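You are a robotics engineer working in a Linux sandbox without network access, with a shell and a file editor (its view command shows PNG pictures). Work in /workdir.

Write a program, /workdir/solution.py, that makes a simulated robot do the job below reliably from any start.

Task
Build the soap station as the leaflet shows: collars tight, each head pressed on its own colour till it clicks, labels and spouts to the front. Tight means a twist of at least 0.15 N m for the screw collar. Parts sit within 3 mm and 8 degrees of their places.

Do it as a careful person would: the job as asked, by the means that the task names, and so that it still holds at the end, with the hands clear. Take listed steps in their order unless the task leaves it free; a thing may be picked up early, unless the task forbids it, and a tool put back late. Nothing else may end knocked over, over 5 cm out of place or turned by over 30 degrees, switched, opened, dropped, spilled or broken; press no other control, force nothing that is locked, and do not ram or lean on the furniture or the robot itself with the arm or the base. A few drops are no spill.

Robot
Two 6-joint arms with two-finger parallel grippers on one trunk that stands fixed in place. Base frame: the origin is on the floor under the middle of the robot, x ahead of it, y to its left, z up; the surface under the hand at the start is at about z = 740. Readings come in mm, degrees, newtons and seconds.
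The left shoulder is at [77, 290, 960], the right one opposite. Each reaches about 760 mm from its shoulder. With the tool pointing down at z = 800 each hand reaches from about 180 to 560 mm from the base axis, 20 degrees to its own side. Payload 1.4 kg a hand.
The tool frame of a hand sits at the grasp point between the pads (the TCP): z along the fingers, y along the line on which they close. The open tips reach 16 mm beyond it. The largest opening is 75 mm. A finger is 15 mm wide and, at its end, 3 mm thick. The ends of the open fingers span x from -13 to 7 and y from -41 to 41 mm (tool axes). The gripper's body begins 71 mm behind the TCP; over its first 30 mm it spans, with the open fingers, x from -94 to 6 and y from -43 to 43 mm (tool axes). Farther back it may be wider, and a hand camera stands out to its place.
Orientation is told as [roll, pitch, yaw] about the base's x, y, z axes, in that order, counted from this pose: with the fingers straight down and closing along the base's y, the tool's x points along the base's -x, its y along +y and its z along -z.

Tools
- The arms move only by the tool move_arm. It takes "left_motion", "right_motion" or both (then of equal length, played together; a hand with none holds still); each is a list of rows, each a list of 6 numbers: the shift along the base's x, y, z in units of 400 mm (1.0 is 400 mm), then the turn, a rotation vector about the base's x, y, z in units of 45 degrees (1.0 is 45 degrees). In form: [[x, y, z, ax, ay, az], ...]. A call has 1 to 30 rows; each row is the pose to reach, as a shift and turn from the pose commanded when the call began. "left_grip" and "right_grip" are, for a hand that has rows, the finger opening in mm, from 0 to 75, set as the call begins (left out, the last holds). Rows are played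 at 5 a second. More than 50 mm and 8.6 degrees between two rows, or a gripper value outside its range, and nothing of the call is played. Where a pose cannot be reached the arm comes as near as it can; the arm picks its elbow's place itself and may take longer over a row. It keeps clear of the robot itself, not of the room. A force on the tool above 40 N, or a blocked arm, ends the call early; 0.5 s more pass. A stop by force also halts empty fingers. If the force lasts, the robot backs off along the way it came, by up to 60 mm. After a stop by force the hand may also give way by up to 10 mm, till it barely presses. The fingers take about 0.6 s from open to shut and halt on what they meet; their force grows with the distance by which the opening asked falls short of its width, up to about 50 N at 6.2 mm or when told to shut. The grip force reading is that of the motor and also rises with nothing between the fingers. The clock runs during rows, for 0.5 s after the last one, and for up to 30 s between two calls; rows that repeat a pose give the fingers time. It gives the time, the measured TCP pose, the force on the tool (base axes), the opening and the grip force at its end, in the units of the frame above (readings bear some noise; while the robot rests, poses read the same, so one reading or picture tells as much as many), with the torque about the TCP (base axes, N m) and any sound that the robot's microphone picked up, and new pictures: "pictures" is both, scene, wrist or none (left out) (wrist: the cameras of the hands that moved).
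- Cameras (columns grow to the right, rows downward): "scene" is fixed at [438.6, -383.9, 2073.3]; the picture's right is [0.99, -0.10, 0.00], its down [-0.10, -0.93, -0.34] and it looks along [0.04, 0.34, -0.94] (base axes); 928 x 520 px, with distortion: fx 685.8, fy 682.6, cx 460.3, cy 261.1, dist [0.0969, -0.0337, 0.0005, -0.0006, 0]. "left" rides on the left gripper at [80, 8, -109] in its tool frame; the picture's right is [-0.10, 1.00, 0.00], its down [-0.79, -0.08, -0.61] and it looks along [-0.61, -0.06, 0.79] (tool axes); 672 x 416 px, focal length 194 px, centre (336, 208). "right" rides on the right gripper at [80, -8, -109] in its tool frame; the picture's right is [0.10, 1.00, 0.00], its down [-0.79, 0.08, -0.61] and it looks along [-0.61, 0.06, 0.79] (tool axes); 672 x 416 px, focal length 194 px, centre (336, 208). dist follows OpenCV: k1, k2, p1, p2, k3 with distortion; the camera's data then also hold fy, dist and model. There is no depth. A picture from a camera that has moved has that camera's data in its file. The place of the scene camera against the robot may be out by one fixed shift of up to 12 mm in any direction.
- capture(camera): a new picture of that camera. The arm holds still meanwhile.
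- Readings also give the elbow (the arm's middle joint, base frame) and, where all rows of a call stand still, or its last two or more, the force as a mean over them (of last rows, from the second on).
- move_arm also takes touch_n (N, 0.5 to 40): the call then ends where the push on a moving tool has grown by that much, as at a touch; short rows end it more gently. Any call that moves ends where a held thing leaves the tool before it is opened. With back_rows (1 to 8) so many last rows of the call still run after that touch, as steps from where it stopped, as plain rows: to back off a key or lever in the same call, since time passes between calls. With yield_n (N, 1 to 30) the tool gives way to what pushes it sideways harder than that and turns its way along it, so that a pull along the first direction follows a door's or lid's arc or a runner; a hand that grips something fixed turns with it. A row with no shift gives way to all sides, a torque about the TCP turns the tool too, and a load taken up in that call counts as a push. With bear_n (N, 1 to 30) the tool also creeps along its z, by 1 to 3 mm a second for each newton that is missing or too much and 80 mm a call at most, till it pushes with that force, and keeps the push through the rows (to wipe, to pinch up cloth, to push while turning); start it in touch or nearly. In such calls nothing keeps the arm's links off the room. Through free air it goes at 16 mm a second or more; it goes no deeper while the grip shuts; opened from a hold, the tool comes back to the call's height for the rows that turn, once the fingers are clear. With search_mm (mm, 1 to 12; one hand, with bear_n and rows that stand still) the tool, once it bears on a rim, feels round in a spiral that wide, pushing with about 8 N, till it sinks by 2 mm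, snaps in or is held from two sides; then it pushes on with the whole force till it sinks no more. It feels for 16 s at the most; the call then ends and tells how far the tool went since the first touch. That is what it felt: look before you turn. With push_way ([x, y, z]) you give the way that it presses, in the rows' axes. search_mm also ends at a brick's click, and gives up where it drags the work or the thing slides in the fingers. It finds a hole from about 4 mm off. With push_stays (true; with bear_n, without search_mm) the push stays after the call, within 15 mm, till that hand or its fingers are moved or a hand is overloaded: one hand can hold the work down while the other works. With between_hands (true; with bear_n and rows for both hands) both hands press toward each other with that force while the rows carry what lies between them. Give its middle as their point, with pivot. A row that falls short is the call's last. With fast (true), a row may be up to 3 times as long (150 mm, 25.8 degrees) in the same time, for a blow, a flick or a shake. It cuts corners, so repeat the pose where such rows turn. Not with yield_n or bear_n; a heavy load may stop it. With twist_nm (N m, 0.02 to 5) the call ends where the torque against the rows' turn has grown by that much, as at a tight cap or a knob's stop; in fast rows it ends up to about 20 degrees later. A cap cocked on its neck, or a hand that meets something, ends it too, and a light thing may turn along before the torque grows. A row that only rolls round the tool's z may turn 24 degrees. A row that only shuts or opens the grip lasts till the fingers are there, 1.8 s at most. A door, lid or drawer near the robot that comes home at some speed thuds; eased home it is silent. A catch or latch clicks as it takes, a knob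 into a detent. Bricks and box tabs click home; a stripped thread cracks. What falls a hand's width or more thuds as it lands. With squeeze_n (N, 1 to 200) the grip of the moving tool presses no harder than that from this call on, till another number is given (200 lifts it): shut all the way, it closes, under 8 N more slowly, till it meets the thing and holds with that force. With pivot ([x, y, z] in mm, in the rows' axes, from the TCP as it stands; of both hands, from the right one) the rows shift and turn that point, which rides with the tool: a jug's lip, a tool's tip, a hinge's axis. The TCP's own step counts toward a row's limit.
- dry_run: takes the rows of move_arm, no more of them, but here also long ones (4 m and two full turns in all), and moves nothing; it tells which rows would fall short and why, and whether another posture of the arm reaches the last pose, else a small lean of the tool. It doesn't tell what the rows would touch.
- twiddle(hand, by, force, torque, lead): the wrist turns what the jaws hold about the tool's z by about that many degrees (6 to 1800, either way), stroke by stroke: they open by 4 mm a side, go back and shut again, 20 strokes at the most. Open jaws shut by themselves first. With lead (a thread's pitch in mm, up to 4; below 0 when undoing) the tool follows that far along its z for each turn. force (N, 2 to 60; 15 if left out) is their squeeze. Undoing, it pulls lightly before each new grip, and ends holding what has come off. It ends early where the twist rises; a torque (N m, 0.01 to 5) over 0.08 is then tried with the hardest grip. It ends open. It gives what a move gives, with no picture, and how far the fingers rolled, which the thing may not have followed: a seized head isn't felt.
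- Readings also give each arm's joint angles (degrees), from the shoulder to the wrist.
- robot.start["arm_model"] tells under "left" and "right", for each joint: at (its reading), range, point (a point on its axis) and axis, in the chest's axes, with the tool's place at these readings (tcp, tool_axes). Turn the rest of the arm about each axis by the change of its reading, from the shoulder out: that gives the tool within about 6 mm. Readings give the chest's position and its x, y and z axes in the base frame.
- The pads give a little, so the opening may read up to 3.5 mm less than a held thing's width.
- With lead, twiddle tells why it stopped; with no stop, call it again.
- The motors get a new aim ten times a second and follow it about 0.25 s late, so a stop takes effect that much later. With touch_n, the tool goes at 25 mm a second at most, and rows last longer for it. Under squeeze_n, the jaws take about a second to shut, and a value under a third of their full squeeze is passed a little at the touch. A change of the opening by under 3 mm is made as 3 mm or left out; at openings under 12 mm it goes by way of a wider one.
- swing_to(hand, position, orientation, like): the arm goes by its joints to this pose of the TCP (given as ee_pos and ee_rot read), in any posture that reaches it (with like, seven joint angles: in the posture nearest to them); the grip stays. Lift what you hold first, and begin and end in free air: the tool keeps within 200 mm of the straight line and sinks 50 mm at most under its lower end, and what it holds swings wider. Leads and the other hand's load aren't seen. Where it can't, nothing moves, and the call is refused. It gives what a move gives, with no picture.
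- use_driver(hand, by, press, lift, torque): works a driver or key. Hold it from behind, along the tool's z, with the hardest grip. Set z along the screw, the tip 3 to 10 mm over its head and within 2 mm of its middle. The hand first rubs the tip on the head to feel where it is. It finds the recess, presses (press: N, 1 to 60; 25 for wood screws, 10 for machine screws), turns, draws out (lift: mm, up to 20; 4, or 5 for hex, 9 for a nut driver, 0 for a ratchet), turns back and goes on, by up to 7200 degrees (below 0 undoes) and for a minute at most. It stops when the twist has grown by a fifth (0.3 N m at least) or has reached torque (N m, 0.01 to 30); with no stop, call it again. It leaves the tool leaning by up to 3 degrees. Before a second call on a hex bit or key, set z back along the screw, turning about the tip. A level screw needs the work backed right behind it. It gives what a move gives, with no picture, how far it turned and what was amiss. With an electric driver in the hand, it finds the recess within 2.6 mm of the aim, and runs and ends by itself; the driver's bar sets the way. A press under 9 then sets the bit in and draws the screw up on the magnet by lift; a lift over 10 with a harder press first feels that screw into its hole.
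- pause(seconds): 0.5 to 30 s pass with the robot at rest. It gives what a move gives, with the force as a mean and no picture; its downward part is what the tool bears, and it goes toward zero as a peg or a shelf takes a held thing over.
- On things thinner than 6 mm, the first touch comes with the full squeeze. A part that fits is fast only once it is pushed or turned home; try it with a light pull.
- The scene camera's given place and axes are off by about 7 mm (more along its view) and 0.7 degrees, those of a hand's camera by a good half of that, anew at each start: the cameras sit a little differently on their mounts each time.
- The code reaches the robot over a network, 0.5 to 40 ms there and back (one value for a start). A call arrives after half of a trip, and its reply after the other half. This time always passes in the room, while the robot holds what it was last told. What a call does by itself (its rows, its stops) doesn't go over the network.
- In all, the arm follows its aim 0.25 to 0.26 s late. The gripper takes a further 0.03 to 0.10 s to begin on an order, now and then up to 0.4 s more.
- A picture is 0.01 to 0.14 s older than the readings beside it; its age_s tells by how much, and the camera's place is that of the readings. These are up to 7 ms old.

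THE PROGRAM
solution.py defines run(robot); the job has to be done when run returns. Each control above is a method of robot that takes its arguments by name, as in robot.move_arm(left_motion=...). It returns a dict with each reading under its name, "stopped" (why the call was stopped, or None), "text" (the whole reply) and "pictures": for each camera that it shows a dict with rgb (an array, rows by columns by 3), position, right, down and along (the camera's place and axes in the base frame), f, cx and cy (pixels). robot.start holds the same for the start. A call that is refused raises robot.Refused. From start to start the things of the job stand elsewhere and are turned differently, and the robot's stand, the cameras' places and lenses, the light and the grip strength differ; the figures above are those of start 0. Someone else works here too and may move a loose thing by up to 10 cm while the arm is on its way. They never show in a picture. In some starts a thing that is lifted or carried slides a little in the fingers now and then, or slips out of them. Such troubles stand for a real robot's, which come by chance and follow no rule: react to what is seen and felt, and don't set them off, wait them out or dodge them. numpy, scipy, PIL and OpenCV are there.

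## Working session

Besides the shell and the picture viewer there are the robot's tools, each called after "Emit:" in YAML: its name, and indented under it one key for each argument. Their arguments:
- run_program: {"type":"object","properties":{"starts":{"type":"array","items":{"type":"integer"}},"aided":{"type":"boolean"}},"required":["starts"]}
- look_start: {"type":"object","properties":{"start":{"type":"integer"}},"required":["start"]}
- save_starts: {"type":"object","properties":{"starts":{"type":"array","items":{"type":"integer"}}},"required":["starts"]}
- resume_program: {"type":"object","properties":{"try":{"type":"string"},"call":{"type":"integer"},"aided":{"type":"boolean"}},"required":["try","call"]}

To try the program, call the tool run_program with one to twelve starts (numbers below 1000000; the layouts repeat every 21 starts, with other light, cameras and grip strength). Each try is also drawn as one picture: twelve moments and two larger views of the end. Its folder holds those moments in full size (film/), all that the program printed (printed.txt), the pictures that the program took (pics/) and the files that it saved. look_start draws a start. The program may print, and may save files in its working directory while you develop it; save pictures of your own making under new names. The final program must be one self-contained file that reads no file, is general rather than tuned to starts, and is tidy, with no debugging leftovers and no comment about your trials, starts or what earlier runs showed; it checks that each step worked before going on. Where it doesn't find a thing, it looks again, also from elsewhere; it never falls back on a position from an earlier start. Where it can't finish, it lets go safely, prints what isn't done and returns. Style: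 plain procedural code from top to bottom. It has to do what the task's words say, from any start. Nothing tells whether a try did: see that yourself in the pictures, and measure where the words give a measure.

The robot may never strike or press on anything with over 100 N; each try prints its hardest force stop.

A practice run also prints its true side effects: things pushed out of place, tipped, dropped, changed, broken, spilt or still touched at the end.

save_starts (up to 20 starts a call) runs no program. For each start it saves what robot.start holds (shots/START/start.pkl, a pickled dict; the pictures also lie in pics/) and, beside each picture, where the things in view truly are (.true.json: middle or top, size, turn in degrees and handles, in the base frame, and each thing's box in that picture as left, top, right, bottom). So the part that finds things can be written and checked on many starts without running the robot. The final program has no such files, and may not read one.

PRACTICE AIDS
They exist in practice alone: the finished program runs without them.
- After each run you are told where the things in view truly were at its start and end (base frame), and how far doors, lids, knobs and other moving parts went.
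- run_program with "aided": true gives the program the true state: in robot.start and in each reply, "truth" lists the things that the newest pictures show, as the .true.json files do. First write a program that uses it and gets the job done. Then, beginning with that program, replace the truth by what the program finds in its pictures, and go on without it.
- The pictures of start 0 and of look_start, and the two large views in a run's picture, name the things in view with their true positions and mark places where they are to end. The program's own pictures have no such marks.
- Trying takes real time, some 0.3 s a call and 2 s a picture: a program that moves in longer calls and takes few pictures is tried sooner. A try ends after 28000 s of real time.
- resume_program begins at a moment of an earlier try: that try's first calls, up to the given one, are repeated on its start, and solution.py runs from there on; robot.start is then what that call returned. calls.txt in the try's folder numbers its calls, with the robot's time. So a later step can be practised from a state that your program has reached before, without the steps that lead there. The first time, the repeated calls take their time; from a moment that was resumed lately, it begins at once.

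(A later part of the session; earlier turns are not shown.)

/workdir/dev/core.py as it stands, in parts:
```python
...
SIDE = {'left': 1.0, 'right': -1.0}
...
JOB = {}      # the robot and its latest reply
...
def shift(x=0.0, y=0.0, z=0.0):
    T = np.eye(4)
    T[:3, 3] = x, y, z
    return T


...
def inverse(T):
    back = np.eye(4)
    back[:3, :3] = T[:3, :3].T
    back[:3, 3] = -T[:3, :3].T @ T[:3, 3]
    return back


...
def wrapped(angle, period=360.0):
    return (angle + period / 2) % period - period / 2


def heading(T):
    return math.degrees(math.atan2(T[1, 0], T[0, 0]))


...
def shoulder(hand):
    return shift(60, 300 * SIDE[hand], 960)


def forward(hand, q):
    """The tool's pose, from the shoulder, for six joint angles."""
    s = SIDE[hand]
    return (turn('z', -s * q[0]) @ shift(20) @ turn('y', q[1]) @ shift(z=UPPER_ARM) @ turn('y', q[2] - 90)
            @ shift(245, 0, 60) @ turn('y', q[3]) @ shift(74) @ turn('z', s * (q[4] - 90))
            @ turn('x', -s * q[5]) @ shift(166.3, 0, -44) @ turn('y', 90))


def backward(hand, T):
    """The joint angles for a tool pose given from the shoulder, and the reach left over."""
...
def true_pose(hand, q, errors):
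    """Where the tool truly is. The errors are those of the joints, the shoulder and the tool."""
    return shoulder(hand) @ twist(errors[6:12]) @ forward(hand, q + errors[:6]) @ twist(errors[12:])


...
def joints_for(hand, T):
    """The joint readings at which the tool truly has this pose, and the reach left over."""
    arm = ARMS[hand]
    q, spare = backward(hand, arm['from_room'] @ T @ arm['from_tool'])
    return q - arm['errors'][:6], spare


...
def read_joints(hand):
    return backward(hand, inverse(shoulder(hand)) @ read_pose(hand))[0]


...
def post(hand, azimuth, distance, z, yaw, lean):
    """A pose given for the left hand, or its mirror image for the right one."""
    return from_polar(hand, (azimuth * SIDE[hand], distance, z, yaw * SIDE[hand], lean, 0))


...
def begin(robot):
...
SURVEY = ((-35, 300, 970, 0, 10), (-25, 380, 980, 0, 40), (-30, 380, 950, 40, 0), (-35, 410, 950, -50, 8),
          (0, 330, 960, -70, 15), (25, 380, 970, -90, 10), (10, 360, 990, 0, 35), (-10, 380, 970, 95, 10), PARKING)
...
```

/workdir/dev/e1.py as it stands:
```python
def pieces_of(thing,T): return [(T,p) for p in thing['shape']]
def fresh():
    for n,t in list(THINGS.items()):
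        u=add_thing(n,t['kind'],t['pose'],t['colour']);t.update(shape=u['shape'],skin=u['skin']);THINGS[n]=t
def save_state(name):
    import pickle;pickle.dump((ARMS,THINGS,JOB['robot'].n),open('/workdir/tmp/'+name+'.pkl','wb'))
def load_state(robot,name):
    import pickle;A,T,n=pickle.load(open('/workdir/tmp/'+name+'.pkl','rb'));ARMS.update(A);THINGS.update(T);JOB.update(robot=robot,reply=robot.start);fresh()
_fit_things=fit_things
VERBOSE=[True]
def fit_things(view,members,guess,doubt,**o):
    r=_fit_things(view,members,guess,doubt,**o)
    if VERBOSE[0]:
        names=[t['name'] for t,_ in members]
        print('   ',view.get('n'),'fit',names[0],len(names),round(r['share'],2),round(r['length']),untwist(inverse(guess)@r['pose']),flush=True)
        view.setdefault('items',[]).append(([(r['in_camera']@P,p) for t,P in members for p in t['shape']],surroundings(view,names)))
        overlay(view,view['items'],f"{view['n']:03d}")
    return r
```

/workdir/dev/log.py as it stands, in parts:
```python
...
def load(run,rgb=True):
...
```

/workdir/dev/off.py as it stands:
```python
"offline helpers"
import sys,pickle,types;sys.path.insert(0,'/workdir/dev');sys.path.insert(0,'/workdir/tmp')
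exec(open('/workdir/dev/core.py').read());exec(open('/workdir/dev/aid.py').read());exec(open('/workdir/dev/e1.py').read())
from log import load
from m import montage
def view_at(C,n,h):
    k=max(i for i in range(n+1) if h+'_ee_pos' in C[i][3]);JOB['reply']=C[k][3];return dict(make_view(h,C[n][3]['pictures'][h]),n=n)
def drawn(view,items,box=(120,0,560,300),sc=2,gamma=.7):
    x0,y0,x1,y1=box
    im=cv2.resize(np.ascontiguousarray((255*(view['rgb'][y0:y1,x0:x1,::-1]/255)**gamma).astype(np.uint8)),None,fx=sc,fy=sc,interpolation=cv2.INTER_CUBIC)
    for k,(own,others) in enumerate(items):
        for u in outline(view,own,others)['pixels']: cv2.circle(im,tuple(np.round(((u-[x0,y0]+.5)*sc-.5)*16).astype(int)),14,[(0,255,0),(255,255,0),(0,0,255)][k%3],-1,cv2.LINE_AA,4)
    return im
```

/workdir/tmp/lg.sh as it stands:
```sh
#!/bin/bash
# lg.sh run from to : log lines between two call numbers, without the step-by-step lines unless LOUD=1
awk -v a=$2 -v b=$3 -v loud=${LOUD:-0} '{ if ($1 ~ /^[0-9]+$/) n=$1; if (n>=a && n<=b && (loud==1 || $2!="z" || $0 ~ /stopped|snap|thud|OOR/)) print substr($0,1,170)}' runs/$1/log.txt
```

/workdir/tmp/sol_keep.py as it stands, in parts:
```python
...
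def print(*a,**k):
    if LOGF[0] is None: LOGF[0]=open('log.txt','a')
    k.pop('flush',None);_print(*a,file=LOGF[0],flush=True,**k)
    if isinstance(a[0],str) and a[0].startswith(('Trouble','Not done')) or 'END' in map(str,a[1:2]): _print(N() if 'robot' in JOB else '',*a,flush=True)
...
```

Emit:
resume_program:
  try: "runs/033_start143"
  call: 451

```text
start 143: the program ran to its end; ended at 721 s after 29 calls; force stops 3, the hardest at 83 N; side effects: none; picture: runs/036_start143/film.png
truly, at the start (base frame, mm): soap station holder middle [470.0, 94.0, 799.0], turned -90.0 degrees; locking bar middle [598.0, 43.0, 757.0], turned -88.0 degrees; soap bottle middle [344.0, 322.0, 799.0], turned -101.0 degrees; pump insert middle [623.0, -150.0, 808.0], turned -100.0 degrees; lotion bottle middle [651.0, 533.0, 799.0], turned 87.0 degrees; pump insert middle [613.0, -209.0, 808.0], turned -100.0 degrees; gel bottle middle [607.0, 286.0, 799.0], turned 11.0 degrees; pump insert middle [602.0, -268.0, 808.0], turned -100.0 degrees; screw collar middle [376.0, 2.0, 749.0], turned -140.0 degrees; pump head middle [460.0, 305.0, 749.0], turned 69.0 degrees; screw collar middle [441.0, -160.0, 749.0], turned -125.0 degrees; pump head middle [497.0, 403.0, 749.0], turned -118.0 degrees; screw collar middle [483.0, -263.0, 749.0], turned -128.0 degrees; pump head middle [449.0, 514.0, 749.0], turned -17.0 degrees; bar rest middle [598.0, 43.0, 746.0], turned -88.0 degrees; pump holder middle [613.0, -209.0, 790.0], turned -100.0 degrees
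truly, at the end (base frame, mm): soap station holder middle [470.0, 94.0, 799.0], turned -90.0 degrees; locking bar middle [598.0, 43.0, 757.0], turned -88.0 degrees; soap bottle middle [471.0, 168.0, 811.0], turned -90.0 degrees; pump insert middle [623.0, -150.0, 808.0], turned -100.0 degrees; lotion bottle middle [470.0, 94.0, 811.0], turned -91.0 degrees; pump insert middle [613.0, -209.0, 808.0], turned -100.0 degrees; gel bottle middle [469.0, 18.0, 811.0], turned -90.0 degrees; pump insert middle [602.0, -268.0, 808.0], turned -100.0 degrees; screw collar middle [376.0, 2.0, 749.0], turned -140.0 degrees; pump head middle [460.0, 305.0, 749.0], turned 69.0 degrees; screw collar middle [441.0, -160.0, 749.0], turned -125.0 degrees; pump head middle [497.0, 403.0, 749.0], turned -118.0 degrees; screw collar middle [483.0, -263.0, 749.0], turned -128.0 degrees; soap station leaflet middle [883.0, 170.0, 873.0], turned -85.0 degrees; bar rest middle [598.0, 43.0, 746.0], turned -88.0 degrees; pump holder middle [613.0, -209.0, 790.0], turned -100.0 degrees
[-20, 25, 75, 74, 90, 0] [24.8 75.3 73.7] [4.4, 2.1, 0.8] [-0.04, -0.02, -0.02]  
[-20, 25, 75, 76, 90, 0] [24.8 75.  75.9] [1.7, 1.0, 1.0] [-0.01, -0.05, 0.0]  
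[-20, 25, 75, 78, 90, 0] [24.8 75.1 77.7] [5.0, 1.4, 1.4] [-0.03, -0.03, 0.0]  
[-20, 25, 75, 80, 90, 0] [24.9 75.  79.7] [4.2, 2.1, 1.8] [0.0, -0.01, -0.04]  
[-20, 25, 75, 82, 90, 0] [25.1 74.6 82.2] [-3.5, -0.8, -1.3] [0.04, -0.03, 0.03]  
[-20, 25, 75, 84, 90, 0] [25.  74.9 83.2] [-2.5, -1.0, -1.6] [0.04, -0.09, 0.0]  
[-20, 25, 75, 86, 90, 0] [25.  74.8 83.4] [2.2, 1.1, 0.2] [0.16, -0.29, 0.01]  
[-20, 25, 75, 88, 90, 0] [24.8 75.3 83.5] [-1.6, -0.4, -3.7] [0.19, -0.53, 0.02]  
[-20, 40, 50, 74, 90, 0] [39.8 50.1 74. ] [-4.7, -2.6, -2.2] [0.0, -0.06, -0.02]  
[-20, 40, 50, 76, 90, 0] [39.6 50.7 75.5] [-3.3, -1.0, -1.9] [0.04, -0.03, 0.03]  
[-20, 40, 50, 78, 90, 0] [39.8 50.4 77.8] [4.3, 2.3, 1.8] [0.04, 0.01, 0.01]  
[-20, 40, 50, 80, 90, 0] [40.3 49.  80. ] [2.1, 0.5, 1.4] [0.09, -0.03, 0.02]  
[-20, 40, 50, 82, 90, 0] [40.  50.2 80.3] [-0.7, -0.7, -2.8] [0.1, -0.22, -0.01]  
[-20, 40, 50, 84, 90, 0] [39.9 50.5 80.6] [5.3, 1.7, 0.5] [0.19, -0.35, 0.03]  
[-20, 40, 50, 86, 90, 0] [40.1 49.8 80.8] [2.2, 0.4, -0.7] [0.23, -0.62, 0.0]  
[-20, 40, 50, 88, 90, 0] [40.1 49.9 80.9] [-6.6, -2.4, -5.3] [0.35, -0.89, -0.03]  
[-20, 55, 28, 74, 90, 0] [55.  27.6 71.3] [-8.3, -3.5, -4.2] [0.13, -0.41, 0.05]  
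[-20, 55, 28, 76, 90, 0] [54.9 28.4 72.5] [5.4, 2.2, 0.1] [0.13, -0.4, 0.06]  
[-20, 55, 28, 78, 90, 0] [54.8 28.  72. ] [-20.5, -7.6, -10.7] [0.29, -0.72, 0.01]  
[-20, 55, 28, 74, 80, 83] [59.1 30.2 68.8] [-6.0, -1.9, -6.7] [0.03, 0.03, 0.0] stopped in row 3 (left hand): the force
```

```bash
cd /workdir && cat > tmp/jt5.py <<'E'
exec(open('/workdir/dev/off.py').read())
import glob
A=pickle.load(open('runs/033_start143/state_0451.pkl','rb'))[0];e=A['left']['errors'];h='left'
def phys(h,q,e): 
    q,s=backward(h,inverse(shoulder(h))@true_pose(h,np.array(q,float),e));return np.r_[q,s]
for q in([-20,25,74.8,83.4,90,0],[-20,40,50.2,80.5,90,0],[-20,55,28,72,90,0],[9,70.1,25,73.3,80.5,82.7],[9,70,26,80,80,83]): print(q,phys(h,q,e))
rows=pickle.load(open('tmp/jt.pkl','rb'));E={}
for run in sorted(glob.glob('runs/03[0123]_*')):
    f=sorted(glob.glob(run+'/state_*.pkl'))
    if f: A=pickle.load(open(f[0],'rb'))[0];E[run[5:]]={h:A[h]['errors'] for h in A},int(f[0][-8:-4])
out=[(phys(x['h'],x['qs'][-1],E[x['run']][0][x['h']]),x) for x in rows if x['run'] in E and not x['st'] and x['n']>E[x['run']][1] and x['qs'][-1][3]<88 and x['run']!='032_start117']
print('pitch')
for p,x in sorted(out,key=lambda o:-o[0][3])[:30]: print(x['run'],x['n'],x['h'][0],len(x['qs']),x['qs'][-1][1:4],'phys',p[[1,2,3,6]],'off',(x['q']-x['qs'][-1])[1:4],np.round(np.linalg.norm(x['M']),2))
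print('spare')
for p,x in sorted(out,key=lambda o:o[0][6])[:22]: print(x['run'],x['n'],x['h'][0],len(x['qs']),x['qs'][-1][1:4],'phys',p[[1,2,3,6]],'off',(x['q']-x['qs'][-1])[1:4],np.round(np.linalg.norm(x['M']),2))
E
python tmp/jt5.py
```

```text
[-20, 25, 74.8, 83.4, 90, 0] [-20.6  26.5  73.4  88.7  88.1  -1.   68.4]
[-20, 40, 50.2, 80.5, 90, 0] [-20.6  42.3  46.8  87.1  88.1  -0.9  21.3]
[-20, 55, 28, 72, 90, 0] [-20.6  62.5  13.8  84.2  88.2  -0.8  -1.8]
[9, 70.1, 25, 73.3, 80.5, 82.7] [ 7.9 75.9 13.8 84.2 79.2 81.2 -5.7]
[9, 70, 26, 80, 80, 83] [ 7.9 76.3 13.8 91.4 78.8 81.6 -5.7]
pitch
033_start143 452 l 27 [70.  26.1 80.2] phys [76.3 13.8 91.7 -5.7] off [ 0.5 -1.7 -6.6] 1.01
031_start112 97 l 10 [43.  72.  86.3] phys [42.8 73.9 88.2 69.4] off [ 0.2  0.2 -0.7] 0.05
033_start137 554 r 10 [52.5 37.6 79.8] phys [54.6 35.1 87.4  8.9] off [-1.1  2.5 -3.9] 0.31
030_start91 99 l 9 [43.  73.  85.1] phys [42.5 75.2 87.4 72.4] off [ 0.2  0.1 -0.3] 0.03
033_start138 75 l 4 [63.5 35.6 87.7] phys [62.4 37.2 86.5 10.7] off [-1.   2.3 -1.6] 0.07
033_start143 632 l 22 [53.  43.2 78.3] phys [56.5 37.2 86.4 10.7] off [-0.3  0.9 -0.8] 0.08
033_start138 76 l 5 [63.3 36.5 86.9] phys [62.3 38.1 85.7 11.6] off [-0.7  1.2 -0.7] 0.02
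032_start111 331 l 5 [59.2 35.2 82.8] phys [58.7 36.6 85.5 10.2] off [ 3.3 -6.5 -2.8] 0.88
030_start84 674 l 4 [58.7 27.4 86.3] phys [57.5 29.2 85.3  4.7] off [ 1.2 -2.7  1.1] 0.06
033_start138 77 l 5 [63.5 36.8 86.4] phys [62.5 38.3 85.3 11.8] off [-0.2  0.4 -0.2] 0.06
033_start137 689 r 8 [49.2 45.2 79.8] phys [49.3 46.  85.1 20.3] off [ 0.  -0.  -2.2] 0.25
033_start138 74 l 4 [63.2 37.4 86.1] phys [62.2 38.9 85.  12.4] off [-0.7  1.7 -1.4] 0.07
032_start111 425 l 5 [58.4 36.6 82.2] phys [57.9 38.  85.  11.5] off [ 2.3 -3.8 -1.2] 0.44
033_start135 841 l 4 [60.3 29.2 84.1] phys [62.6 24.8 84.8  2.4] off [ 0.2 -0.6  0.3] 0.08
033_start138 78 l 5 [63.4 37.7 85.6] phys [62.4 39.2 84.5 12.6] off [-0.1  0.4  0. ] 0.04
033_start138 79 l 5 [63.4 38.4 84.9] phys [62.4 39.8 83.8 13.3] off [ 0.1 -0.5  0.4] 0.04
032_start111 353 l 4 [57.9 37.7 81. ] phys [57.4 39.1 83.7 12.6] off [ 2.1 -5.3 -0. ] 0.88
032_start111 448 l 4 [57.4 38.5 80.7] phys [56.9 39.9 83.5 13.4] off [ 2.2 -5.1  0.6] 0.75
033_start138 71 l 9 [62.5 39.3 84.5] phys [61.5 40.8 83.4 14.3] off [ 0.1 -0.3  0.1] 0.09
033_start146 108 l 23 [32.7 88.5 82.2] phys [ 32.4  89.1  82.8 107.4] off [ 0.2  0.2 -0. ] 0.11
033_start138 80 l 5 [63.2 39.6 83.9] phys [62.2 41.  82.8 14.5] off [ 0.5 -0.9  0.8] 0.02
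030_start84 316 r 14 [53.4 37.4 81. ] phys [53.4 37.4 82.8 10.9] off [-0.6  0.8 -0.4] 0.06
031_start112 82 l 4 [44.7 75.9 81. ] phys [44.6 77.6 82.8 78.1] off [ 0.4 -0.2  0.1] 0.11
033_start138 148 r 9 [49.9 46.  82.4] phys [49.3 46.8 82.7 21.3] off [ 0.1 -0.6  0.2] 0.09
031_start107 741 l 8 [45.5 48.3 79.6] phys [46.5 47.1 82.6 21.7] off [-0.5  0.6 -0.4] 0.07
031_start119 495 l 17 [42.  57.1 79.7] phys [43.1 55.8 82.5 34.3] off [ 0.1 -0.6  0.3] 0.08
033_start145 101 l 10 [52.8 37.  81.4] phys [53.4 35.8 82.3  9.6] off [ 0.2 -0.4  0.1] 0.04
033_start135 838 l 17 [58.5 32.9 82.1] phys [60.3 29.6 82.3  4.9] off [-1.   1.8 -1.1] 0.05
031_start112 83 l 5 [44.9 76.2 80.5] phys [44.8 77.9 82.2 78.8] off [ 0.4 -0.8  0.9] 0.07
033_start135 775 r 18 [41.1 58.6 80.4] phys [42.5 56.9 82.1 36.2] off [-0.3  0.8 -0.6] 0.06
spare
033_start143 452 l 27 [70.  26.1 80.2] phys [76.3 13.8 91.7 -5.7] off [ 0.5 -1.7 -6.6] 1.01
033_start146 130 l 10 [70.  13.8 81.9] phys [67.2 20.  79.9  0.8] off [-2.3  4.5 -2.4] 0.04
031_start107 72 l 9 [65.6 13.8 79.3] phys [60.9 24.4 75.6  2.2] off [-4.5  9.  -4.7] 0.06
033_start138 203 r 7 [81.6 21.  66.5] phys [79.5 24.5 65.2  2.3] off [-0.4  0.6 -0.4] 0.1
033_start135 841 l 4 [60.3 29.2 84.1] phys [62.6 24.8 84.8  2.4] off [ 0.2 -0.6  0.3] 0.08
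033_start145 337 l 12 [76.5 26.3 -8.7] phys [76.9 25.8 -8.4  2.9] off [-0.2  0.9 -0.7] 0.05
033_start141 446 l 8 [61.8 23.  74.9] phys [59.9 26.8 74.3  3.3] off [-1.2  2.2 -1.1] 0.09
033_start145 325 l 5 [ 87.4  27.9 -20.6] phys [ 87.9  27.1 -20.2   3.5] off [-0.1 -0.   0. ] 0.1
033_start145 324 l 5 [ 86.6  28.7 -20.6] phys [ 87.   28.1 -20.3   4. ] off [-0.7  1.1 -0.3] 0.05
032_start111 292 l 8 [76.4 28.8 66.5] phys [76.5 28.5 70.4  4.3] off [ 0.3 -0.  -1. ] 0.06
033_start145 332 l 5 [ 86.5  29.3 -21.6] phys [ 87.   28.7 -21.3   4.4] off [ 0.  -0.7  0.4] 0.05
033_start145 330 l 5 [ 85.8  29.5 -21. ] phys [ 86.2  28.9 -20.7   4.5] off [ 0.7 -1.9  0.9] 0.08
033_start145 322 l 5 [ 85.5  29.4 -20.2] phys [ 85.9  28.9 -19.9   4.5] off [ 0.1 -0.4  0.1] 0.05
033_start145 323 l 5 [ 85.9  29.5 -20.6] phys [ 86.3  28.9 -20.3   4.5] off [-0.1  0.3  0.1] 0.05
033_start145 333 l 5 [ 86.8  29.6 -22.1] phys [ 87.3  28.9 -21.7   4.5] off [ 0.  -0.6  0.4] 0.02
033_start145 336 l 7 [ 86.8  29.6 -22.1] phys [ 87.3  28.9 -21.7   4.5] off [-0.1  0.4 -0.5] 0.01
032_start111 278 l 9 [76.8 29.6 66.6] phys [76.9 29.1 70.5  4.6] off [-1.2  1.6 -2.6] 0.19
033_start145 321 l 10 [ 85.1  29.7 -20. ] phys [ 85.5  29.1 -19.7   4.6] off [-0.2  0.   0.4] 0.02
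033_start145 329 l 5 [ 85.4  29.7 -20.8] phys [ 85.8  29.2 -20.5   4.7] off [ 1.1 -1.7  0.8] 0.05
030_start84 674 l 4 [58.7 27.4 86.3] phys [57.5 29.2 85.3  4.7] off [ 1.2 -2.7  1.1] 0.06
030_start94 389 l 6 [79.8 28.2 43.3] phys [79.2 29.3 45.   4.8] off [ 0.6 -2.   1.2] 0.05
033_start135 838 l 17 [58.5 32.9 82.1] phys [60.3 29.6 82.3  4.9] off [-1.   1.8 -1.1] 0.05
```

```bash
cd /workdir && cat > tmp/jt6.py <<'E'
exec(open('/workdir/dev/off.py').read())
import glob
for run in sorted(glob.glob('runs/03[0123]_*')):
    f=sorted(glob.glob(run+'/state_*.pkl'))
    if not f: continue
    A,T=pickle.load(open(f[0],'rb'))[:2]
    with open(run+'/calls.pkl','rb') as g: c=pickle.load(g)
    t=[t for t in c[3].get('truth',[]) if 'station holder' in t['name']]
    if t: H=T['holder']['pose'];print(run[5:],H[:2,3],'err',H[:2,3]-t[0]['centre'][:2],round(wrapped(heading(H)-t[0]['yaw']),1),'L',A['left']['errors'][[2,3,9,10,11]],'R',A['right']['errors'][[2,3,9,10,11]])
E
python tmp/jt6.py; cat tmp/pl.py
```

```text
030_start102 [495.3 100.1] err [ 5.3 -2.9] -0.5 L [ 0.3 -2.1 -2.4  2.7 -4.3] R [ 0.8 -1.6  2.4 -2.7  7.1]
030_start84 [445.2 -77.7] err [-3.8 -6.7] -0.6 L [ 0.4 -0.9 -1.2  3.  -0.9] R [ 0.2  1.3  1.2 -3.  -2.1]
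030_start91 [446.1  57.7] err [-11.9  -1.3] -0.5 L [ 1.2  0.7 -3.   2.9 -3.7] R [ 0.7  2.2  3.  -2.9 -8. ]
030_start94 [465.5  61.8] err [-7.5 -0.2] -0.5 L [ 0.6  1.4  0.8 -0.4 -5. ] R [ 0.8  0.3 -0.8  0.3 -3.2]
031_start107 [453.9  10.7] err [-7.1  2.7] 0.5 L [ 0.2  2.2  3.5  0.4 -6.8] R [ 0.7 -0.6 -3.5 -0.4 -3.7]
031_start108 [443.8 -29.8] err [4.8 2.2] 0.4 L [ 0.1 -2.  -2.5  2.8 -3.2] R [-0.6 -0.3  2.5 -2.9 -4. ]
031_start112 [448.1  57.9] err [-9.9 -1.1] -0.4 L [ 0.4  1.1 -2.5  3.7 -5.2] R [ 1.2  1.3  2.5 -3.7 -3.3]
031_start119 [428.6 113.7] err [-5.4 -1.3] 0.2 L [ 0.6  2.4  6.8  0.9 -7.9] R [ 0.8 -1.6 -6.8 -0.9  1.1]
032_start106 [438.4  95.4] err [10.4 -5.6] -0.7 L [-1.1 -3.3 -5.9  3.8 -5.3] R [ 0.7 -1.5  5.9 -3.8  3.5]
032_start111 [426.6  72.9] err [-14.4   0.9] 0.5 L [ 1.4  2.9  2.2  2.7 -6.8] R [ 0.8  1.4 -2.2 -2.7 -5.2]
032_start113 [469.2 -17.1] err [-2.8  0.9] 0.3 L [ 0.5  0.4  2.1  1.1 -4.9] R [ 0.1 -0.5 -2.1 -1.1 -6.2]
032_start117 [475.   24.5] err [-2.  -5.5] -0.9 L [ 0.1 -0.3  0.2  1.  -5.9] R [ 1.1 -0.4 -0.2 -1.  -2.1]
032_start118 [438.3  72.5] err [-4.7  6.5] 0.2 L [ 0.6  1.2 -0.3 -0.1 -6.5] R [ 0.7 -0.7  0.3  0.1 -0.7]
033_start135 [ 366.2 -144.9] err [ 1.2 -1.9] -0.4 L [ 0.3 -2.7 -5.3 -1.2  2.5] R [ 0.8  0.8  5.4  1.2 -5.1]
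033_start137 [422.8  23.9] err [-17.2  -8.1] -1.0 L [ 0.5  0.9 -6.7  1.9 -6.7] R [ 1.5  5.5  6.7 -1.9 -3.5]
033_start138 [474.   24.9] err [-3.  -5.1] -0.7 L [ 0.5 -0.4 -0.2  1.4 -7.3] R [ 0.3  0.7  0.2 -1.4 -6.6]
033_start141 [466.1 -24. ] err [-7.9 -0. ] -0.3 L [ 1.1  0.7  0.4 -0.8 -2.7] R [ 0.9  0.8 -0.4  0.8 -3.8]
033_start142 [ 424.1 -194. ] err [6.1 4. ] -0.1 L [ 0.8 -2.1 -1.8  0.   1.4] R [ 0.5 -1.6  1.8 -0.  -3.2]
033_start143 [455.1  96.4] err [-14.9   2.4] 0.2 L [ 2.1  4.5 10.3  1.7 -5.4] R [  0.9  -1.1 -10.3  -1.7  -3. ]
033_start145 [353.9  25.7] err [2.9 2.7] 0.5 L [ 0.9 -0.3  3.6  0.6 -0.6] R [-0.4 -1.8 -3.7 -0.6  2. ]
033_start146 [454.4 -55.8] err [-4.6  5.2] -0.1 L [ 1.3  0.5  3.4  2.3 -3.4] R [ 0.7 -0.6 -3.4 -2.3 -3.7]
exec(open('/workdir/tmp/sv.py').read())
def setup(s):
    st=pickle.load(open(f'/workdir/shots/{s}/start.pkl','rb'));begin(types.SimpleNamespace(start=st))
    ts=[]
    for t in lay.things(s)+(lay.things(s+21) if s+21<40 else [])+[t for r in RUNS if int(r.split('start')[1])%21==s for t in load(r,False)[0][3]['truth']]:
        if not any(u['name']==t['name'] and np.linalg.norm(np.subtract(u['centre'],t['centre']))<8 for u in ts): ts.append(t)
    from_truth(ts);globals()['meets_body']=lambda h,p:False
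    for t in THINGS.values(): t['votes']=np.array([9.,0,0,0])
    P=[THINGS[f'insert {i}']['pose'] for i in (1,2,3) if f'insert {i}' in THINGS]
    if 'block' not in THINGS:
        d=max((a[:2,3]-b[:2,3] for a in P for b in P),key=np.linalg.norm);add_thing('block','block',shift(*np.mean([p[:2,3] for p in P],0),740)@turn('z',math.degrees(math.atan2(d[1],d[0]))))
    add_thing('rest','rest',upright(THINGS['bar']['pose'],TABLE));JOB['places']=[t['pose'][:2,3] for t in THINGS.values() if t['kind']!='stand']+[(THINGS['holder']['pose'][:2,3]+st[h+'_ee_pos'][:2])/2 for h in SIDE]
    L={0:(776,190,-52),2:(792,52,-80),3:(756,-124,-84),5:(776,92,-88),7:(772,40,-96),9:(724,-48,-88),14:(784,228,-100),16:(696,-272,-92),17:(784,172,-84),18:(706,212,-44),19:(680,276,-40)}
    if s in L: add_thing('leaflet','leaflet',shift(*L[s][:2],740)@turn('z',L[s][2]))
if __name__=='__main__':
  for s in (range(int(sys.argv[1]),21,2) if len(sys.argv)<3 else map(int,sys.argv[2:])):
    setup(s);H=THINGS['holder'];t0=time.time();out=''
    order=sorted(range(3),key=lambda i:-np.linalg.norm(moved(H['pose'],((i-1)*PITCH,0,0))[:2]))
    steps=[(COLOURS[i]+' bottle',i) for i in order]+[('bar',1)]+[(f'{k} {n+1}',i) for k in('insert','collar') for n,i in enumerate(order)]+[(COLOURS[i]+' head',i) for i in order]
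    for name,i in steps:
        if name not in THINGS: out+=' ?';continue
        th=THINGS[name];seat=shift((i-1)*PITCH,0,SEATS[th['kind']])
        for k in range(3):
            p=plan_carry(th,H['pose']@seat)
            if p is None: out+=f' {name}:NONE';break
            a=as_polar(p["hand"],p["goal"]@p["grip"]["held"])
            out+=f" {th['kind'][:2]}{p['hand'][0].upper()}{'*RELAY' if p.get('relay') else ''}{'n' if p['grip']['width']==24 else ''}:{p['cost']:.0f}/{a[4]:.0f}"+(f"t{a[5]:.0f}" if abs(a[5])>1 else "")+(f"s{p[chr(103)+chr(114)+chr(105)+chr(112)][chr(115)+chr(107)+chr(101)+chr(119)]}" if p["grip"]["skew"] else "")
            if not p.get('relay'): seat=inverse(H['pose'])@p['goal'];break
            set_pose(th,p['goal'])
        set_seat(th,H,seat)
    print(s,out,round(time.time()-t0),'s',flush=True)
```

```bash
cd /workdir && cat > tmp/jt7.py <<'E'
exec(open('/workdir/dev/off.py').read())
import glob
D=[]
for run in sorted(glob.glob('runs/0[23]*_*')):
    f=sorted(glob.glob(run+'/state_*.pkl'))
    if not f or run<'runs/028': continue
    try: A,T=pickle.load(open(f[0],'rb'))[:2]
    except Exception: continue
    with open(run+'/calls.pkl','rb') as g: c=pickle.load(g)
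    t=[t for t in c[3].get('truth',[]) if 'station holder' in t['name']]
    if t and c[3]['time_s']<1: H=T['holder']['pose'];JOB['reply']=c[3];D.append((run,A,np.r_[H[:2,3]-t[0]['centre'][:2],0],wrapped(heading(H)-t[0]['yaw']),H,{h:read_joints(h) for h in SIDE}))
print(len(D))
for name,qf in dict(start=lambda d,h:d[5][h],q1=lambda d,h:np.array([30,35,75,65,90,30.]),q2=lambda d,h:np.array([0,35,75,65,90,0.]),q3=lambda d,h:np.array([15,45,75,55,90,15.]),q4=lambda d,h:np.array([15,15,90,75,90,15.])).items():
    R=[]
    for d in D:
        e=[(true_pose(h,qf(d,h),d[1][h]['errors'])-true_pose(h,qf(d,h),np.zeros(18)))[:3,3]-d[2] for h in SIDE];R.append(e)
    R=np.array(R);print(name,'true TCP error mean',R.mean((0,1)),'sd per hand',R.std((0,1)),'sd of mean',R.mean(1).std(0))
E
python tmp/jt7.py
```

```text
21
start true TCP error mean [0.5 1.  0.1] sd per hand [3.  5.2 1.6] sd of mean [2.  3.8 1.2]
q1 true TCP error mean [-0.9  0.5  0.3] sd per hand [1.5 5.1 1.2] sd of mean [1.4 3.1 1. ]
q2 true TCP error mean [-0.5  0.3  1.5] sd per hand [2.3 1.1 1.2] sd of mean [0.7 0.8 0.9]
q3 true TCP error mean [-0.8  0.4  1.5] sd per hand [1.6 3.1 1. ] sd of mean [0.9 2.1 0.8]
q4 true TCP error mean [-0.6  0.4  0.8] sd per hand [1.5 2.4 1. ] sd of mean [0.9 1.5 0.7]
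```

```bash
cd /workdir && cat > tmp/jt5.py <<'E'
exec(open('/workdir/dev/off.py').read())
import glob
Q2=np.array([0,35,75,65,90,0.])
def fix(A): return shift(*-np.mean([(true_pose(h,Q2,A[h]['errors'])-true_pose(h,Q2,np.zeros(18)))[:3,3] for h in SIDE],0)*(1,1,0))
A=pickle.load(open('runs/033_start143/state_0451.pkl','rb'))[0];h='left'
def phys(h,q,A): 
    q,s=backward(h,inverse(shoulder(h))@fix(A)@true_pose(h,np.array(q,float),A[h]['errors']));return np.r_[q,s]
for q in([-20,25,74.8,83.4,90,0],[-20,40,50.2,80.5,90,0],[-20,55,28,72,90,0],[9,70.1,25,73.3,80.5,82.7],[9,70,26,80,80,83]): print(q,phys(h,q,A),'read spare',backward(h,forward(h,np.array(q,float)))[1])
rows=pickle.load(open('tmp/jt.pkl','rb'));E={}
for run in sorted(glob.glob('runs/03[0123]_*')):
    f=sorted(glob.glob(run+'/state_*.pkl'))
    if f: A=pickle.load(open(f[0],'rb'))[0];E[run[5:]]=A,int(f[0][-8:-4])
out=[(phys(x['h'],x['qs'][-1],E[x['run']][0]),x) for x in rows if x['run'] in E and not x['st'] and x['n']>E[x['run']][1] and x['qs'][-1][3]<88 and x['run']!='032_start117']
print('pitch')
for p,x in sorted(out,key=lambda o:-o[0][3])[:26]: print(x['run'],x['n'],x['h'][0],len(x['qs']),x['qs'][-1][1:4],'phys',p[[1,2,3,6]],'off',(x['q']-x['qs'][-1])[1:4],np.round(np.linalg.norm(x['M']),2))
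print('spare')
for p,x in sorted(out,key=lambda o:o[0][6])[:22]: print(x['run'],x['n'],x['h'][0],len(x['qs']),x['qs'][-1][1:4],'phys',p[[1,2,3,6]],'off',(x['q']-x['qs'][-1])[1:4],np.round(np.linalg.norm(x['M']),2))
E
python tmp/jt5.py
```

```text
[-20, 25, 74.8, 83.4, 90, 0] [-19.3  29.7  68.6  90.3  87.9   0.3  58. ] read spare 71.48214933655885
[-20, 40, 50.2, 80.5, 90, 0] [-19.5  47.8  37.   91.3  88.2   0.1  10.6] read spare 25.867848498260344
[-20, 55, 28, 72, 90, 0] [-19.7  63.1  13.8  83.6  88.5   0.1 -12.9] read spare 3.978352534320493
[9, 70.1, 25, 73.3, 80.5, 82.7] [  8.   76.3  13.8  83.8  79.2  81.4 -20.2] read spare 2.479785784717592
[9, 70, 26, 80, 80, 83] [  8.   76.6  13.8  91.   78.7  81.7 -20.2] read spare 2.940251729132683
pitch
033_start143 632 l 22 [53.  43.2 78.3] phys [68.4 13.8 97.8 -0.6] off [-0.3  0.9 -0.8] 0.08
033_start137 554 r 10 [52.5 37.6 79.8] phys [65.9 13.8 97.7 -9.3] off [-1.1  2.5 -3.9] 0.31
032_start111 425 l 5 [58.4 36.6 82.2] phys [70.2 13.8 96.8 -1.5] off [ 2.3 -3.8 -1.2] 0.44
032_start111 331 l 5 [59.2 35.2 82.8] phys [70.4 13.8 96.7 -2.7] off [ 3.3 -6.5 -2.8] 0.88
032_start111 353 l 4 [57.9 37.7 81. ] phys [70.3 13.8 96.2 -0.3] off [ 2.1 -5.3 -0. ] 0.88
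033_start137 689 r 8 [49.2 45.2 79.8] phys [61.3 23.4 95.7  1.8] off [ 0.  -0.  -2.2] 0.25
033_start137 557 r 7 [52.9 43.2 73.8] phys [68.9 13.8 94.7 -3.7] off [-1.1  2.1 -1.4] 0.06
033_start137 558 r 5 [52.7 44.1 73. ] phys [69.2 13.8 94.4 -2.6] off [-0.8  1.5 -1. ] 0.05
033_start137 559 r 5 [53.  44.3 72.7] phys [69.6 13.8 94.1 -2.5] off [-0.9  1.7 -1.1] 0.08
032_start111 448 l 4 [57.4 38.5 80.7] phys [67.9 18.4 93.9  0.4] off [ 2.2 -5.1  0.6] 0.75
033_start137 560 r 5 [53.2 44.7 72.2] phys [69.9 13.8 93.8 -2.1] off [-0.3  0.6 -0.4] 0.05
033_start137 561 r 5 [52.9 45.8 71.3] phys [70.2 13.8 93.6 -0.8] off [-0.1  0.7 -0.2] 0.07
033_start137 562 r 7 [52.9 45.8 71.3] phys [70.2 13.8 93.6 -0.8] off [-0.3  0.4 -0.4] 0.12
033_start137 568 r 22 [52.9 46.2 71. ] phys [70.3 13.8 93.4 -0.3] off [-0.4  0.5 -0.7] 0.09
033_start137 569 r 7 [52.9 46.2 71. ] phys [70.3 13.8 93.4 -0.3] off [-0.5  1.3 -0.8] 0.05
033_start137 575 r 22 [52.9 46.5 70.7] phys [69.4 16.  92.2  0.1] off [-0.4  0.7 -0.7] 0.09
033_start137 576 r 7 [52.9 46.5 70.7] phys [69.4 16.  92.2  0.1] off [-0.5  1.4 -1. ] 0.05
033_start143 452 l 27 [70.  26.1 80.2] phys [ 76.7  13.8  91.2 -20.2] off [ 0.5 -1.7 -6.6] 1.01
033_start137 582 r 22 [52.8 46.9 70.3] phys [68.1 18.9 90.5  0.5] off [-0.7  1.  -0.8] 0.12
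033_start137 583 r 7 [52.8 46.9 70.3] phys [68.1 18.9 90.5  0.5] off [-0.7  1.5 -0.8] 0.08
032_start111 470 l 4 [56.1 40.8 79.2] phys [64.1 25.9 89.7  2.9] off [ 2.2 -3.8  2.1] 0.09
033_start137 589 r 22 [52.8 47.2 70. ] phys [67.3 20.7 89.5  1. ] off [-1.4  2.3 -1.9] 0.08
033_start137 590 r 7 [52.8 47.2 70. ] phys [67.3 20.7 89.5  1. ] off [-0.9  1.4 -1. ] 0.03
032_start111 67 l 10 [58.4 34.5 75.3] phys [69.3 13.8 89.  -1.4] off [-0.6  0.9 -0.8] 0.06
031_start112 357 r 8 [52.4 38.6 79.8] phys [58.1 28.5 87.2  4.3] off [-1.1  1.8 -1.2] 0.09
031_start112 97 l 10 [43.  72.  86.3] phys [43.7 72.1 86.8 65.5] off [ 0.2  0.2 -0.7] 0.05
spare
033_start143 452 l 27 [70.  26.1 80.2] phys [ 76.7  13.8  91.2 -20.2] off [ 0.5 -1.7 -6.6] 1.01
032_start111 292 l 8 [76.4 28.8 66.5] phys [ 83.9  13.8  77.7 -10.6] off [ 0.3 -0.  -1. ] 0.06
032_start111 278 l 9 [76.8 29.6 66.6] phys [ 84.6  13.8  78.2 -10.2] off [-1.2  1.6 -2.6] 0.19
033_start137 554 r 10 [52.5 37.6 79.8] phys [65.9 13.8 97.7 -9.3] off [-1.1  2.5 -3.9] 0.31
032_start111 275 l 7 [75.9 31.4 65.7] phys [84.6 13.8 78.2 -8.9] off [ 0.3 -0.5  0.2] 0.03
032_start111 280 l 6 [77.3 32.8 62.5] phys [86.7 13.8 75.8 -7.9] off [ 0.4 -0.6 -0.3] 0.08
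032_start111 285 l 5 [78.5 33.  61.1] phys [87.9 13.8 74.6 -7.8] off [-0.8  2.  -2.2] 0.07
033_start143 530 l 7 [54.8 38.  65.8] phys [67.8 13.8 82.7 -7.7] off [-0.9  1.4 -1.2] 0.05
032_start111 281 l 5 [77.5 33.1 62.1] phys [87.  13.8 75.5 -7.7] off [ 0.7 -0.8  0.1] 0.08
032_start111 286 l 5 [78.9 33.2 60.6] phys [88.4 13.8 74.2 -7.7] off [-0.5  1.3 -1.8] 0.1
032_start111 287 l 5 [79.3 33.3 60.1] phys [88.8 13.8 73.7 -7.6] off [-0.9  2.2 -2. ] 0.05
032_start111 290 l 5 [79.5 33.4 59.7] phys [89.1 13.8 73.4 -7.5] off [-0.1  0.4 -1.2] 0.06
032_start111 291 l 5 [79.5 33.4 59.7] phys [89.1 13.8 73.4 -7.5] off [-0.   0.5 -1. ] 0.06
032_start111 288 l 5 [79.7 33.4 59.6] phys [89.2 13.8 73.3 -7.5] off [-0.3  0.8 -1.3] 0.07
032_start111 289 l 5 [80.1 33.5 59.1] phys [89.7 13.8 72.8 -7.4] off [-0.3  0.2 -0.7] 0.64
032_start111 284 l 5 [78.  33.6 61. ] phys [87.7 13.8 74.8 -7.3] off [-0.3  1.7 -1.6] 0.04
032_start111 268 l 7 [78.5 33.8 60.7] phys [88.2 13.8 74.6 -7.2] off [-0.3  0.2 -0.4] 0.13
032_start111 282 l 5 [77.4 33.7 61.4] phys [87.2 13.8 75.2 -7.1] off [ 0.8 -0.4 -0.1] 0.1
032_start111 283 l 5 [77.6 33.8 61.1] phys [87.4 13.8 75.  -7.1] off [ 0.2  0.7 -1. ] 0.06
032_start111 269 l 5 [78.8 33.9 60.3] phys [88.6 13.8 74.3 -7.1] off [ 0.5 -1.2  0.5] 0.09
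032_start111 271 l 5 [79.2 34.4 59.4] phys [89.2 13.8 73.6 -6.7] off [-0.2 -0.1  0.1] 0.05
032_start111 272 l 5 [79.5 34.5 58.9] phys [89.6 13.8 73.2 -6.6] off [-0.2 -0.3  0.4] 0.06
```

```bash
cd /workdir
tmp/lg.sh 033_start143 57 112 | head -60; grep -l "slipped" runs/0[23]*/log.txt | xargs grep -h -B3 "slipped" | cut -c1-200 | head -30
python - <<'E'
import glob,re,collections,numpy as np
S=collections.defaultdict(list)
for f in glob.glob('/workdir/runs/03[0-3]_*/log.txt'):
    L=open(f).read().split('\n')
    for a,b in zip(L,L[1:]):
        m=re.match(r'\s+(\d+) fit (.+) 1 ([\d.]+) (\d+) ',a)
        if m and 'HELD' in b or m and False: S[re.sub(r'purple |orange |teal | \d','',m[2])].append((float(m[3]),int(m[4]),f[14:26],m[1]))
for k,v in S.items():
    s=np.array([x[0] for x in v]);print(k,len(v),np.percentile(s,[1,5,10,25,50,90]).round(2),'len',np.percentile([x[1] for x in v],[5,50]),[x for x in sorted(v)[:5]])
E
```

```text
57 make_sure_of_front teal bottle
57 state 106 s cpu 28
57 take left purple bottle w48 [   5.6  269.1  816.  -106.     0.     0. ] in thing [0. 0. 0.]
    60 TRUE soap bottle on holder [-228. -126.] foot 0.0 yaw -11 tilt 0
60 take_stock 
    60 fit purple bottle 1 0.67 97 [ 0.  -0.1 -0.1  2.7 -2.6 -3.2]
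60 check_label 
    67 TRUE soap bottle on holder [-228. -126.] foot 0.0 yaw -11 tilt 0
    67 fit purple bottle 1 0.58 121 [-0.  -0.2  0.1  0.5 -1.8  1.3]
    71 TRUE soap bottle on holder [-223. -128.] foot 41.0 yaw -11 tilt 0
    71 fit purple bottle 1 0.28 101 [  0.1   3.3   1.   -0.   -0.  -13.5]
71 line_up [-18.  415.2 826.2 -72.   -0.2   0.1]
    74 TRUE soap bottle on holder [-77.   0.] foot 29.0 yaw -1 tilt 8
    74 fit purple bottle 1 0.1 89 [-0.2  0.2 -1.9  2.8  0.1 -4.4]
    74 fit holder 1 0.67 166 [ 0.2 -0.3 -0.2  2.2 -1.3 -0.5]
    EST purple bottle [-88.6  -0.4  58.1] -0.1 ERR bottle [-8.7 -0.4 26.2] lean -3
75 lower 
    85 TRUE soap bottle on holder [-83.   0.] foot 22.0 yaw 0 tilt 20
    85 fit purple bottle 1 0.09 88 [ -0.9   2.1  -1.   -0.3  -0.3 -10.7]
86 line_up [-18.  415.2 826.2 -72.   -0.2   0.1]
    89 TRUE soap bottle on holder [-76.   1.] foot 24.0 yaw 0 tilt 22
    89 fit purple bottle 1 0.09 87 [-0.2 -1.6 -4.5  4.5  0.2  1.8]
    89 fit holder 1 0.66 158 [ 0.4 -0.5 -0.3  3.2 -0.8  1.3]
    EST purple bottle [-95.2   0.7  51.3] 0.9 ERR bottle [-15.   -0.3  22.3] lean -4
90 lower 
    100 TRUE soap bottle on holder [-74.   1.] foot 26.0 yaw -1 tilt 32
    100 fit purple bottle 1 0.07 77 [-0.3 -2.4 -3.6  5.5  0.2  5.2]
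101 line_up [-18.  415.2 826.2 -72.   -0.2   0.1]
    104 TRUE soap bottle on holder [-68.   1.] foot 30.0 yaw 0 tilt 33
    104 fit purple bottle 1 0.07 83 [-0.1 -1.8 -1.8  4.1  0.3  0.5]
    104 fit holder 1 0.66 163 [ 0.4 -0.6 -0.3  2.9 -1.1  0.9]
    EST purple bottle [-90.5   1.6  51.6] 0.6 ERR bottle [-18.7   0.6  17.7] lean -3
105 lower 
    212 TRUE lotion bottle on holder [-323.2  229. ] foot 0.0 yaw 147 tilt 0
    212 fit orange bottle 1 0.56 127 [ 0.1  0.  -0.1 -0.7  0.9 -0.1]
      214 z 131.2 lag [0. 0. 0.] yaw 69 F [-0.5, -1.1, 0.2] Mz -0.01 op 15.0 stopped in row 7 (left hand): the held thing left the tool; the commanded pose is now the measured one  
Trouble: the orange bottle slipped out of the fingers
--
    263 TRUE soap bottle on holder [-201. -131.] foot 0.0 yaw 169 tilt 90
    263 fit purple bottle 1 0.56 115 [ 0.2  0.  -0.3 -0.2  1.6  0.2]
      265 z 96.0 lag [0. 0. 0.] yaw 76 F [1.0, 0.6, -2.2] Mz 0.02 op 36.6 stopped in row 8 (left hand): the held thing left the tool; the commanded pose is now the measured one  
Trouble: the purple bottle slipped out of the fingers
bottle 234 [0.05 0.09 0.29 0.43 0.55 0.72] len [59.65 98.  ] [(0.02, 90, '030_start94/', '153'), (0.03, 99, '033_start143', '164'), (0.04, 83, '033_start143', '130'), (0.06, 87, '033_start143', '145'), (0.07, 77, '033_start143', '100')]
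bar 231 [0.   0.34 0.46 0.57 0.69 0.83] len [ 46.5 145. ] [(0.0, 0, '030_start94/', '611'), (0.0, 0, '030_start94/', '614'), (0.0, 0, '030_start94/', '617'), (0.0, 0, '030_start94/', '620'), (0.0, 0, '030_start94/', '634')]
insert 216 [0.   0.45 0.5  0.57 0.66 0.82] len [11. 63.] [(0.0, 0, '030_start102', '249'), (0.0, 0, '030_start102', '285'), (0.0, 0, '032_start118', '304'), (0.0, 0, '033_start145', '267'), (0.0, 0, '033_start145', '312')]
collar 162 [0.44 0.51 0.55 0.6  0.68 0.78] len [41.05 58.  ] [(0.43, 59, '030_start102', '482'), (0.43, 64, '030_start94/', '843'), (0.45, 60, '032_start118', '473'), (0.45, 61, '033_start145', '384'), (0.48, 60, '033_start146', '697')]
head 200 [0.34 0.4  0.45 0.57 0.68 0.8 ] len [21. 30.] [(0.26, 31, '031_start107', '673'), (0.33, 34, '031_start107', '661'), (0.34, 38, '031_start107', '724'), (0.35, 21, '032_start113', '673'), (0.38, 22, '032_start113', '661')]
```

```bash
cd /workdir && cat tmp/d6.py | head -20; cat tmp/ed.py; tmp/lg.sh 030_start94 140 160; tmp/lg.sh 030_start94 600 636 | head -30; python - <<'E'
exec(open('/workdir/dev/off.py').read())
begin(types.SimpleNamespace(start=pickle.load(open('shots/0/start.pkl','rb'))))
for p in SURVEY: 
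    q,s=joints_for('left',post('left',*p));print(p,q,round(s))
E
```

```text
exec(open('/workdir/dev/off.py').read())
import glob
def state(run,n):
    f=[x for x in sorted(glob.glob(f'{run}/state_*.pkl')) if int(x[-8:-4])<=n][-1]
    A,T,R,P=pickle.load(open(f,'rb'));ARMS.update(A);THINGS.clear();THINGS.update(T);JOB['places']=P
if __name__=='__main__':
  run='runs/027_start81';C=load(run);ims=[];VERBOSE[0]=False
  for n in (79,149):
    state(run,n-1);v=view_at(C,n,'left');th=THINGS['bar']
    for sl,sw in ((9,(.3,1.5)),(21,(1,4))):
        r=fit_things(v,group(th),th['pose'],on_table(th['pose'],4,4),slide=sl,sway=sw);print(n,r['share'],r['length'],untwist(inverse(th['pose'])@r['pose']))
        ims.append(drawn(v,[(pieces_of(th,r['in_camera']),surroundings(v,['bar'])),(pieces_of(th,inverse(camera(v))@th['pose']),surroundings(v,['bar']))],(0,0,672,300),1.15))
  montage(ims,2,'tmp/m.png')
def edit(p,*prs):
    s=open(p).read()
    for a,b in prs:
        assert s.count(a)==1,(s.count(a),a);s=s.replace(a,b)
    open(p,'w').write(s)
    141 TRUE gel bottle on holder [  43.1 -140.6] foot 0.0 yaw 119 tilt 0
    141 fit teal bottle 1 0.48 124 [ 0.  -0.6  0.1  0.1  0.8  3. ]
    147 TRUE gel bottle on holder [  43.1 -140.6] foot 0.0 yaw 119 tilt 0
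    147 fit teal bottle 1 0.51 124 [ 0.1  0.2 -0.1 -1.5 -0.5 -0.4]
    150 TRUE gel bottle on holder [  42.1 -140.6] foot 66.0 yaw 119 tilt 0
    150 fit teal bottle 1 0.56 100 [ 0.  -0.1  0.5  0.8 -0.5  0.3]
150 line_up [-37.4 513.6 827.1 -51.3  20.3  -0.2]
      151 z 135.8 lag [0. 0. 0.] yaw 32 F [0.3, -0.9, 1.0] Mz 0.08 op 32.3 stopped in row 7 (left hand): the held thing left the tool; the commanded pose is now the measu
Trouble: the left hand was stopped: stopped in row 7 (left hand): the held thing left the tool; the commanded pose is now the measured one
151 state 257 s cpu 40
151 set_down 
    153 TRUE gel bottle on holder [ 56.6 -99. ] foot 0.0 yaw 83 tilt 0
    153 fit teal bottle 1 0.02 90 [ 0.1  1.5  3.6 -2.6 -0.2 -5.2]
153 lower 
    611 TRUE locking bar on holder [ 1. -1.] foot 127.0 yaw -1 tilt 2
    611 fit bar 1 0.0 0 [-0. -0. -0.  0.  0. -0.]
612 line_up [ 41.2 539.2 854.1  51.7  52.1  -1.5]
    614 TRUE locking bar on holder [ 3.3 35.9] foot 144.0 yaw -1 tilt 2
    614 fit bar 1 0.0 0 [0. 0. 0. 0. 0. 0.]
    614 fit holder 4 0.0 0 [ 0. -0.  0.  0. -0.  0.]
    EST bar [  2.1  38.8 143.3] 179.8 ERR bar [ 1.2 -3.  -4.2] lean 51
    617 TRUE locking bar on holder [  3.5 -43.1] foot 141.0 yaw 0 tilt 2
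    617 fit bar 1 0.0 0 [-0. -0. -0.  0.  0. -0.]
    617 fit holder 4 0.0 0 [-0.  0.  0.  0.  0. -0.]
    EST bar [  1.6 -42.4 139.9] -179.5 ERR bar [ 1.9 -0.9 -4.6] lean 52
    620 TRUE locking bar on holder [ 2.9 -4.1] foot 138.0 yaw -1 tilt 2
    620 fit bar 1 0.0 0 [-0. -0. -0.  0.  0. -0.]
    620 fit holder 4 0.0 0 [ 0.  0. -0. -0. -0.  0.]
    EST bar [  2.4  -1.4 137.1] 179.9 ERR bar [ 0.5 -2.8 -5.5] lean 51
621 lower 
    634 TRUE locking bar on holder [-0. -0.] foot 114.0 yaw -1 tilt 1
    634 fit bar 1 0.0 0 [ 0.  0. -0.  0. -0.  0.]
634 let_go 
636 state 959 s cpu 116
636 check 
(-35, 300, 970, 0, 10) [35.   6.4 99.2 64.4 90.  -0. ] 137
(-25, 380, 980, 0, 40) [ 25.   -2.4 113.3  29.1  90.    0. ] 183
(-30, 380, 950, 40, 0) [26.1 32.7 69.2 78.1 90.  36.1] 59
(-35, 410, 950, -50, 8) [ 37.1  33.2  67.5  73.9  84.1 -47.6] 56
(0, 330, 960, -70, 15) [ -0.1  11.2  95.6  68.   75.9 -69.4] 126
(25, 380, 970, -90, 10) [-22.8  24.1  76.3  79.1  80.  -87.8] 75
(10, 360, 990, 0, 35) [-10.   -3.  109.4  38.6  90.   -0. ] 169
(-10, 380, 970, 95, 10) [  7.8  24.1  76.4  80.  100.   92.9] 75
(30, 260, 1000, 0, 0) [-30.    7.1  92.5  80.4  90.   -0. ] 117
```

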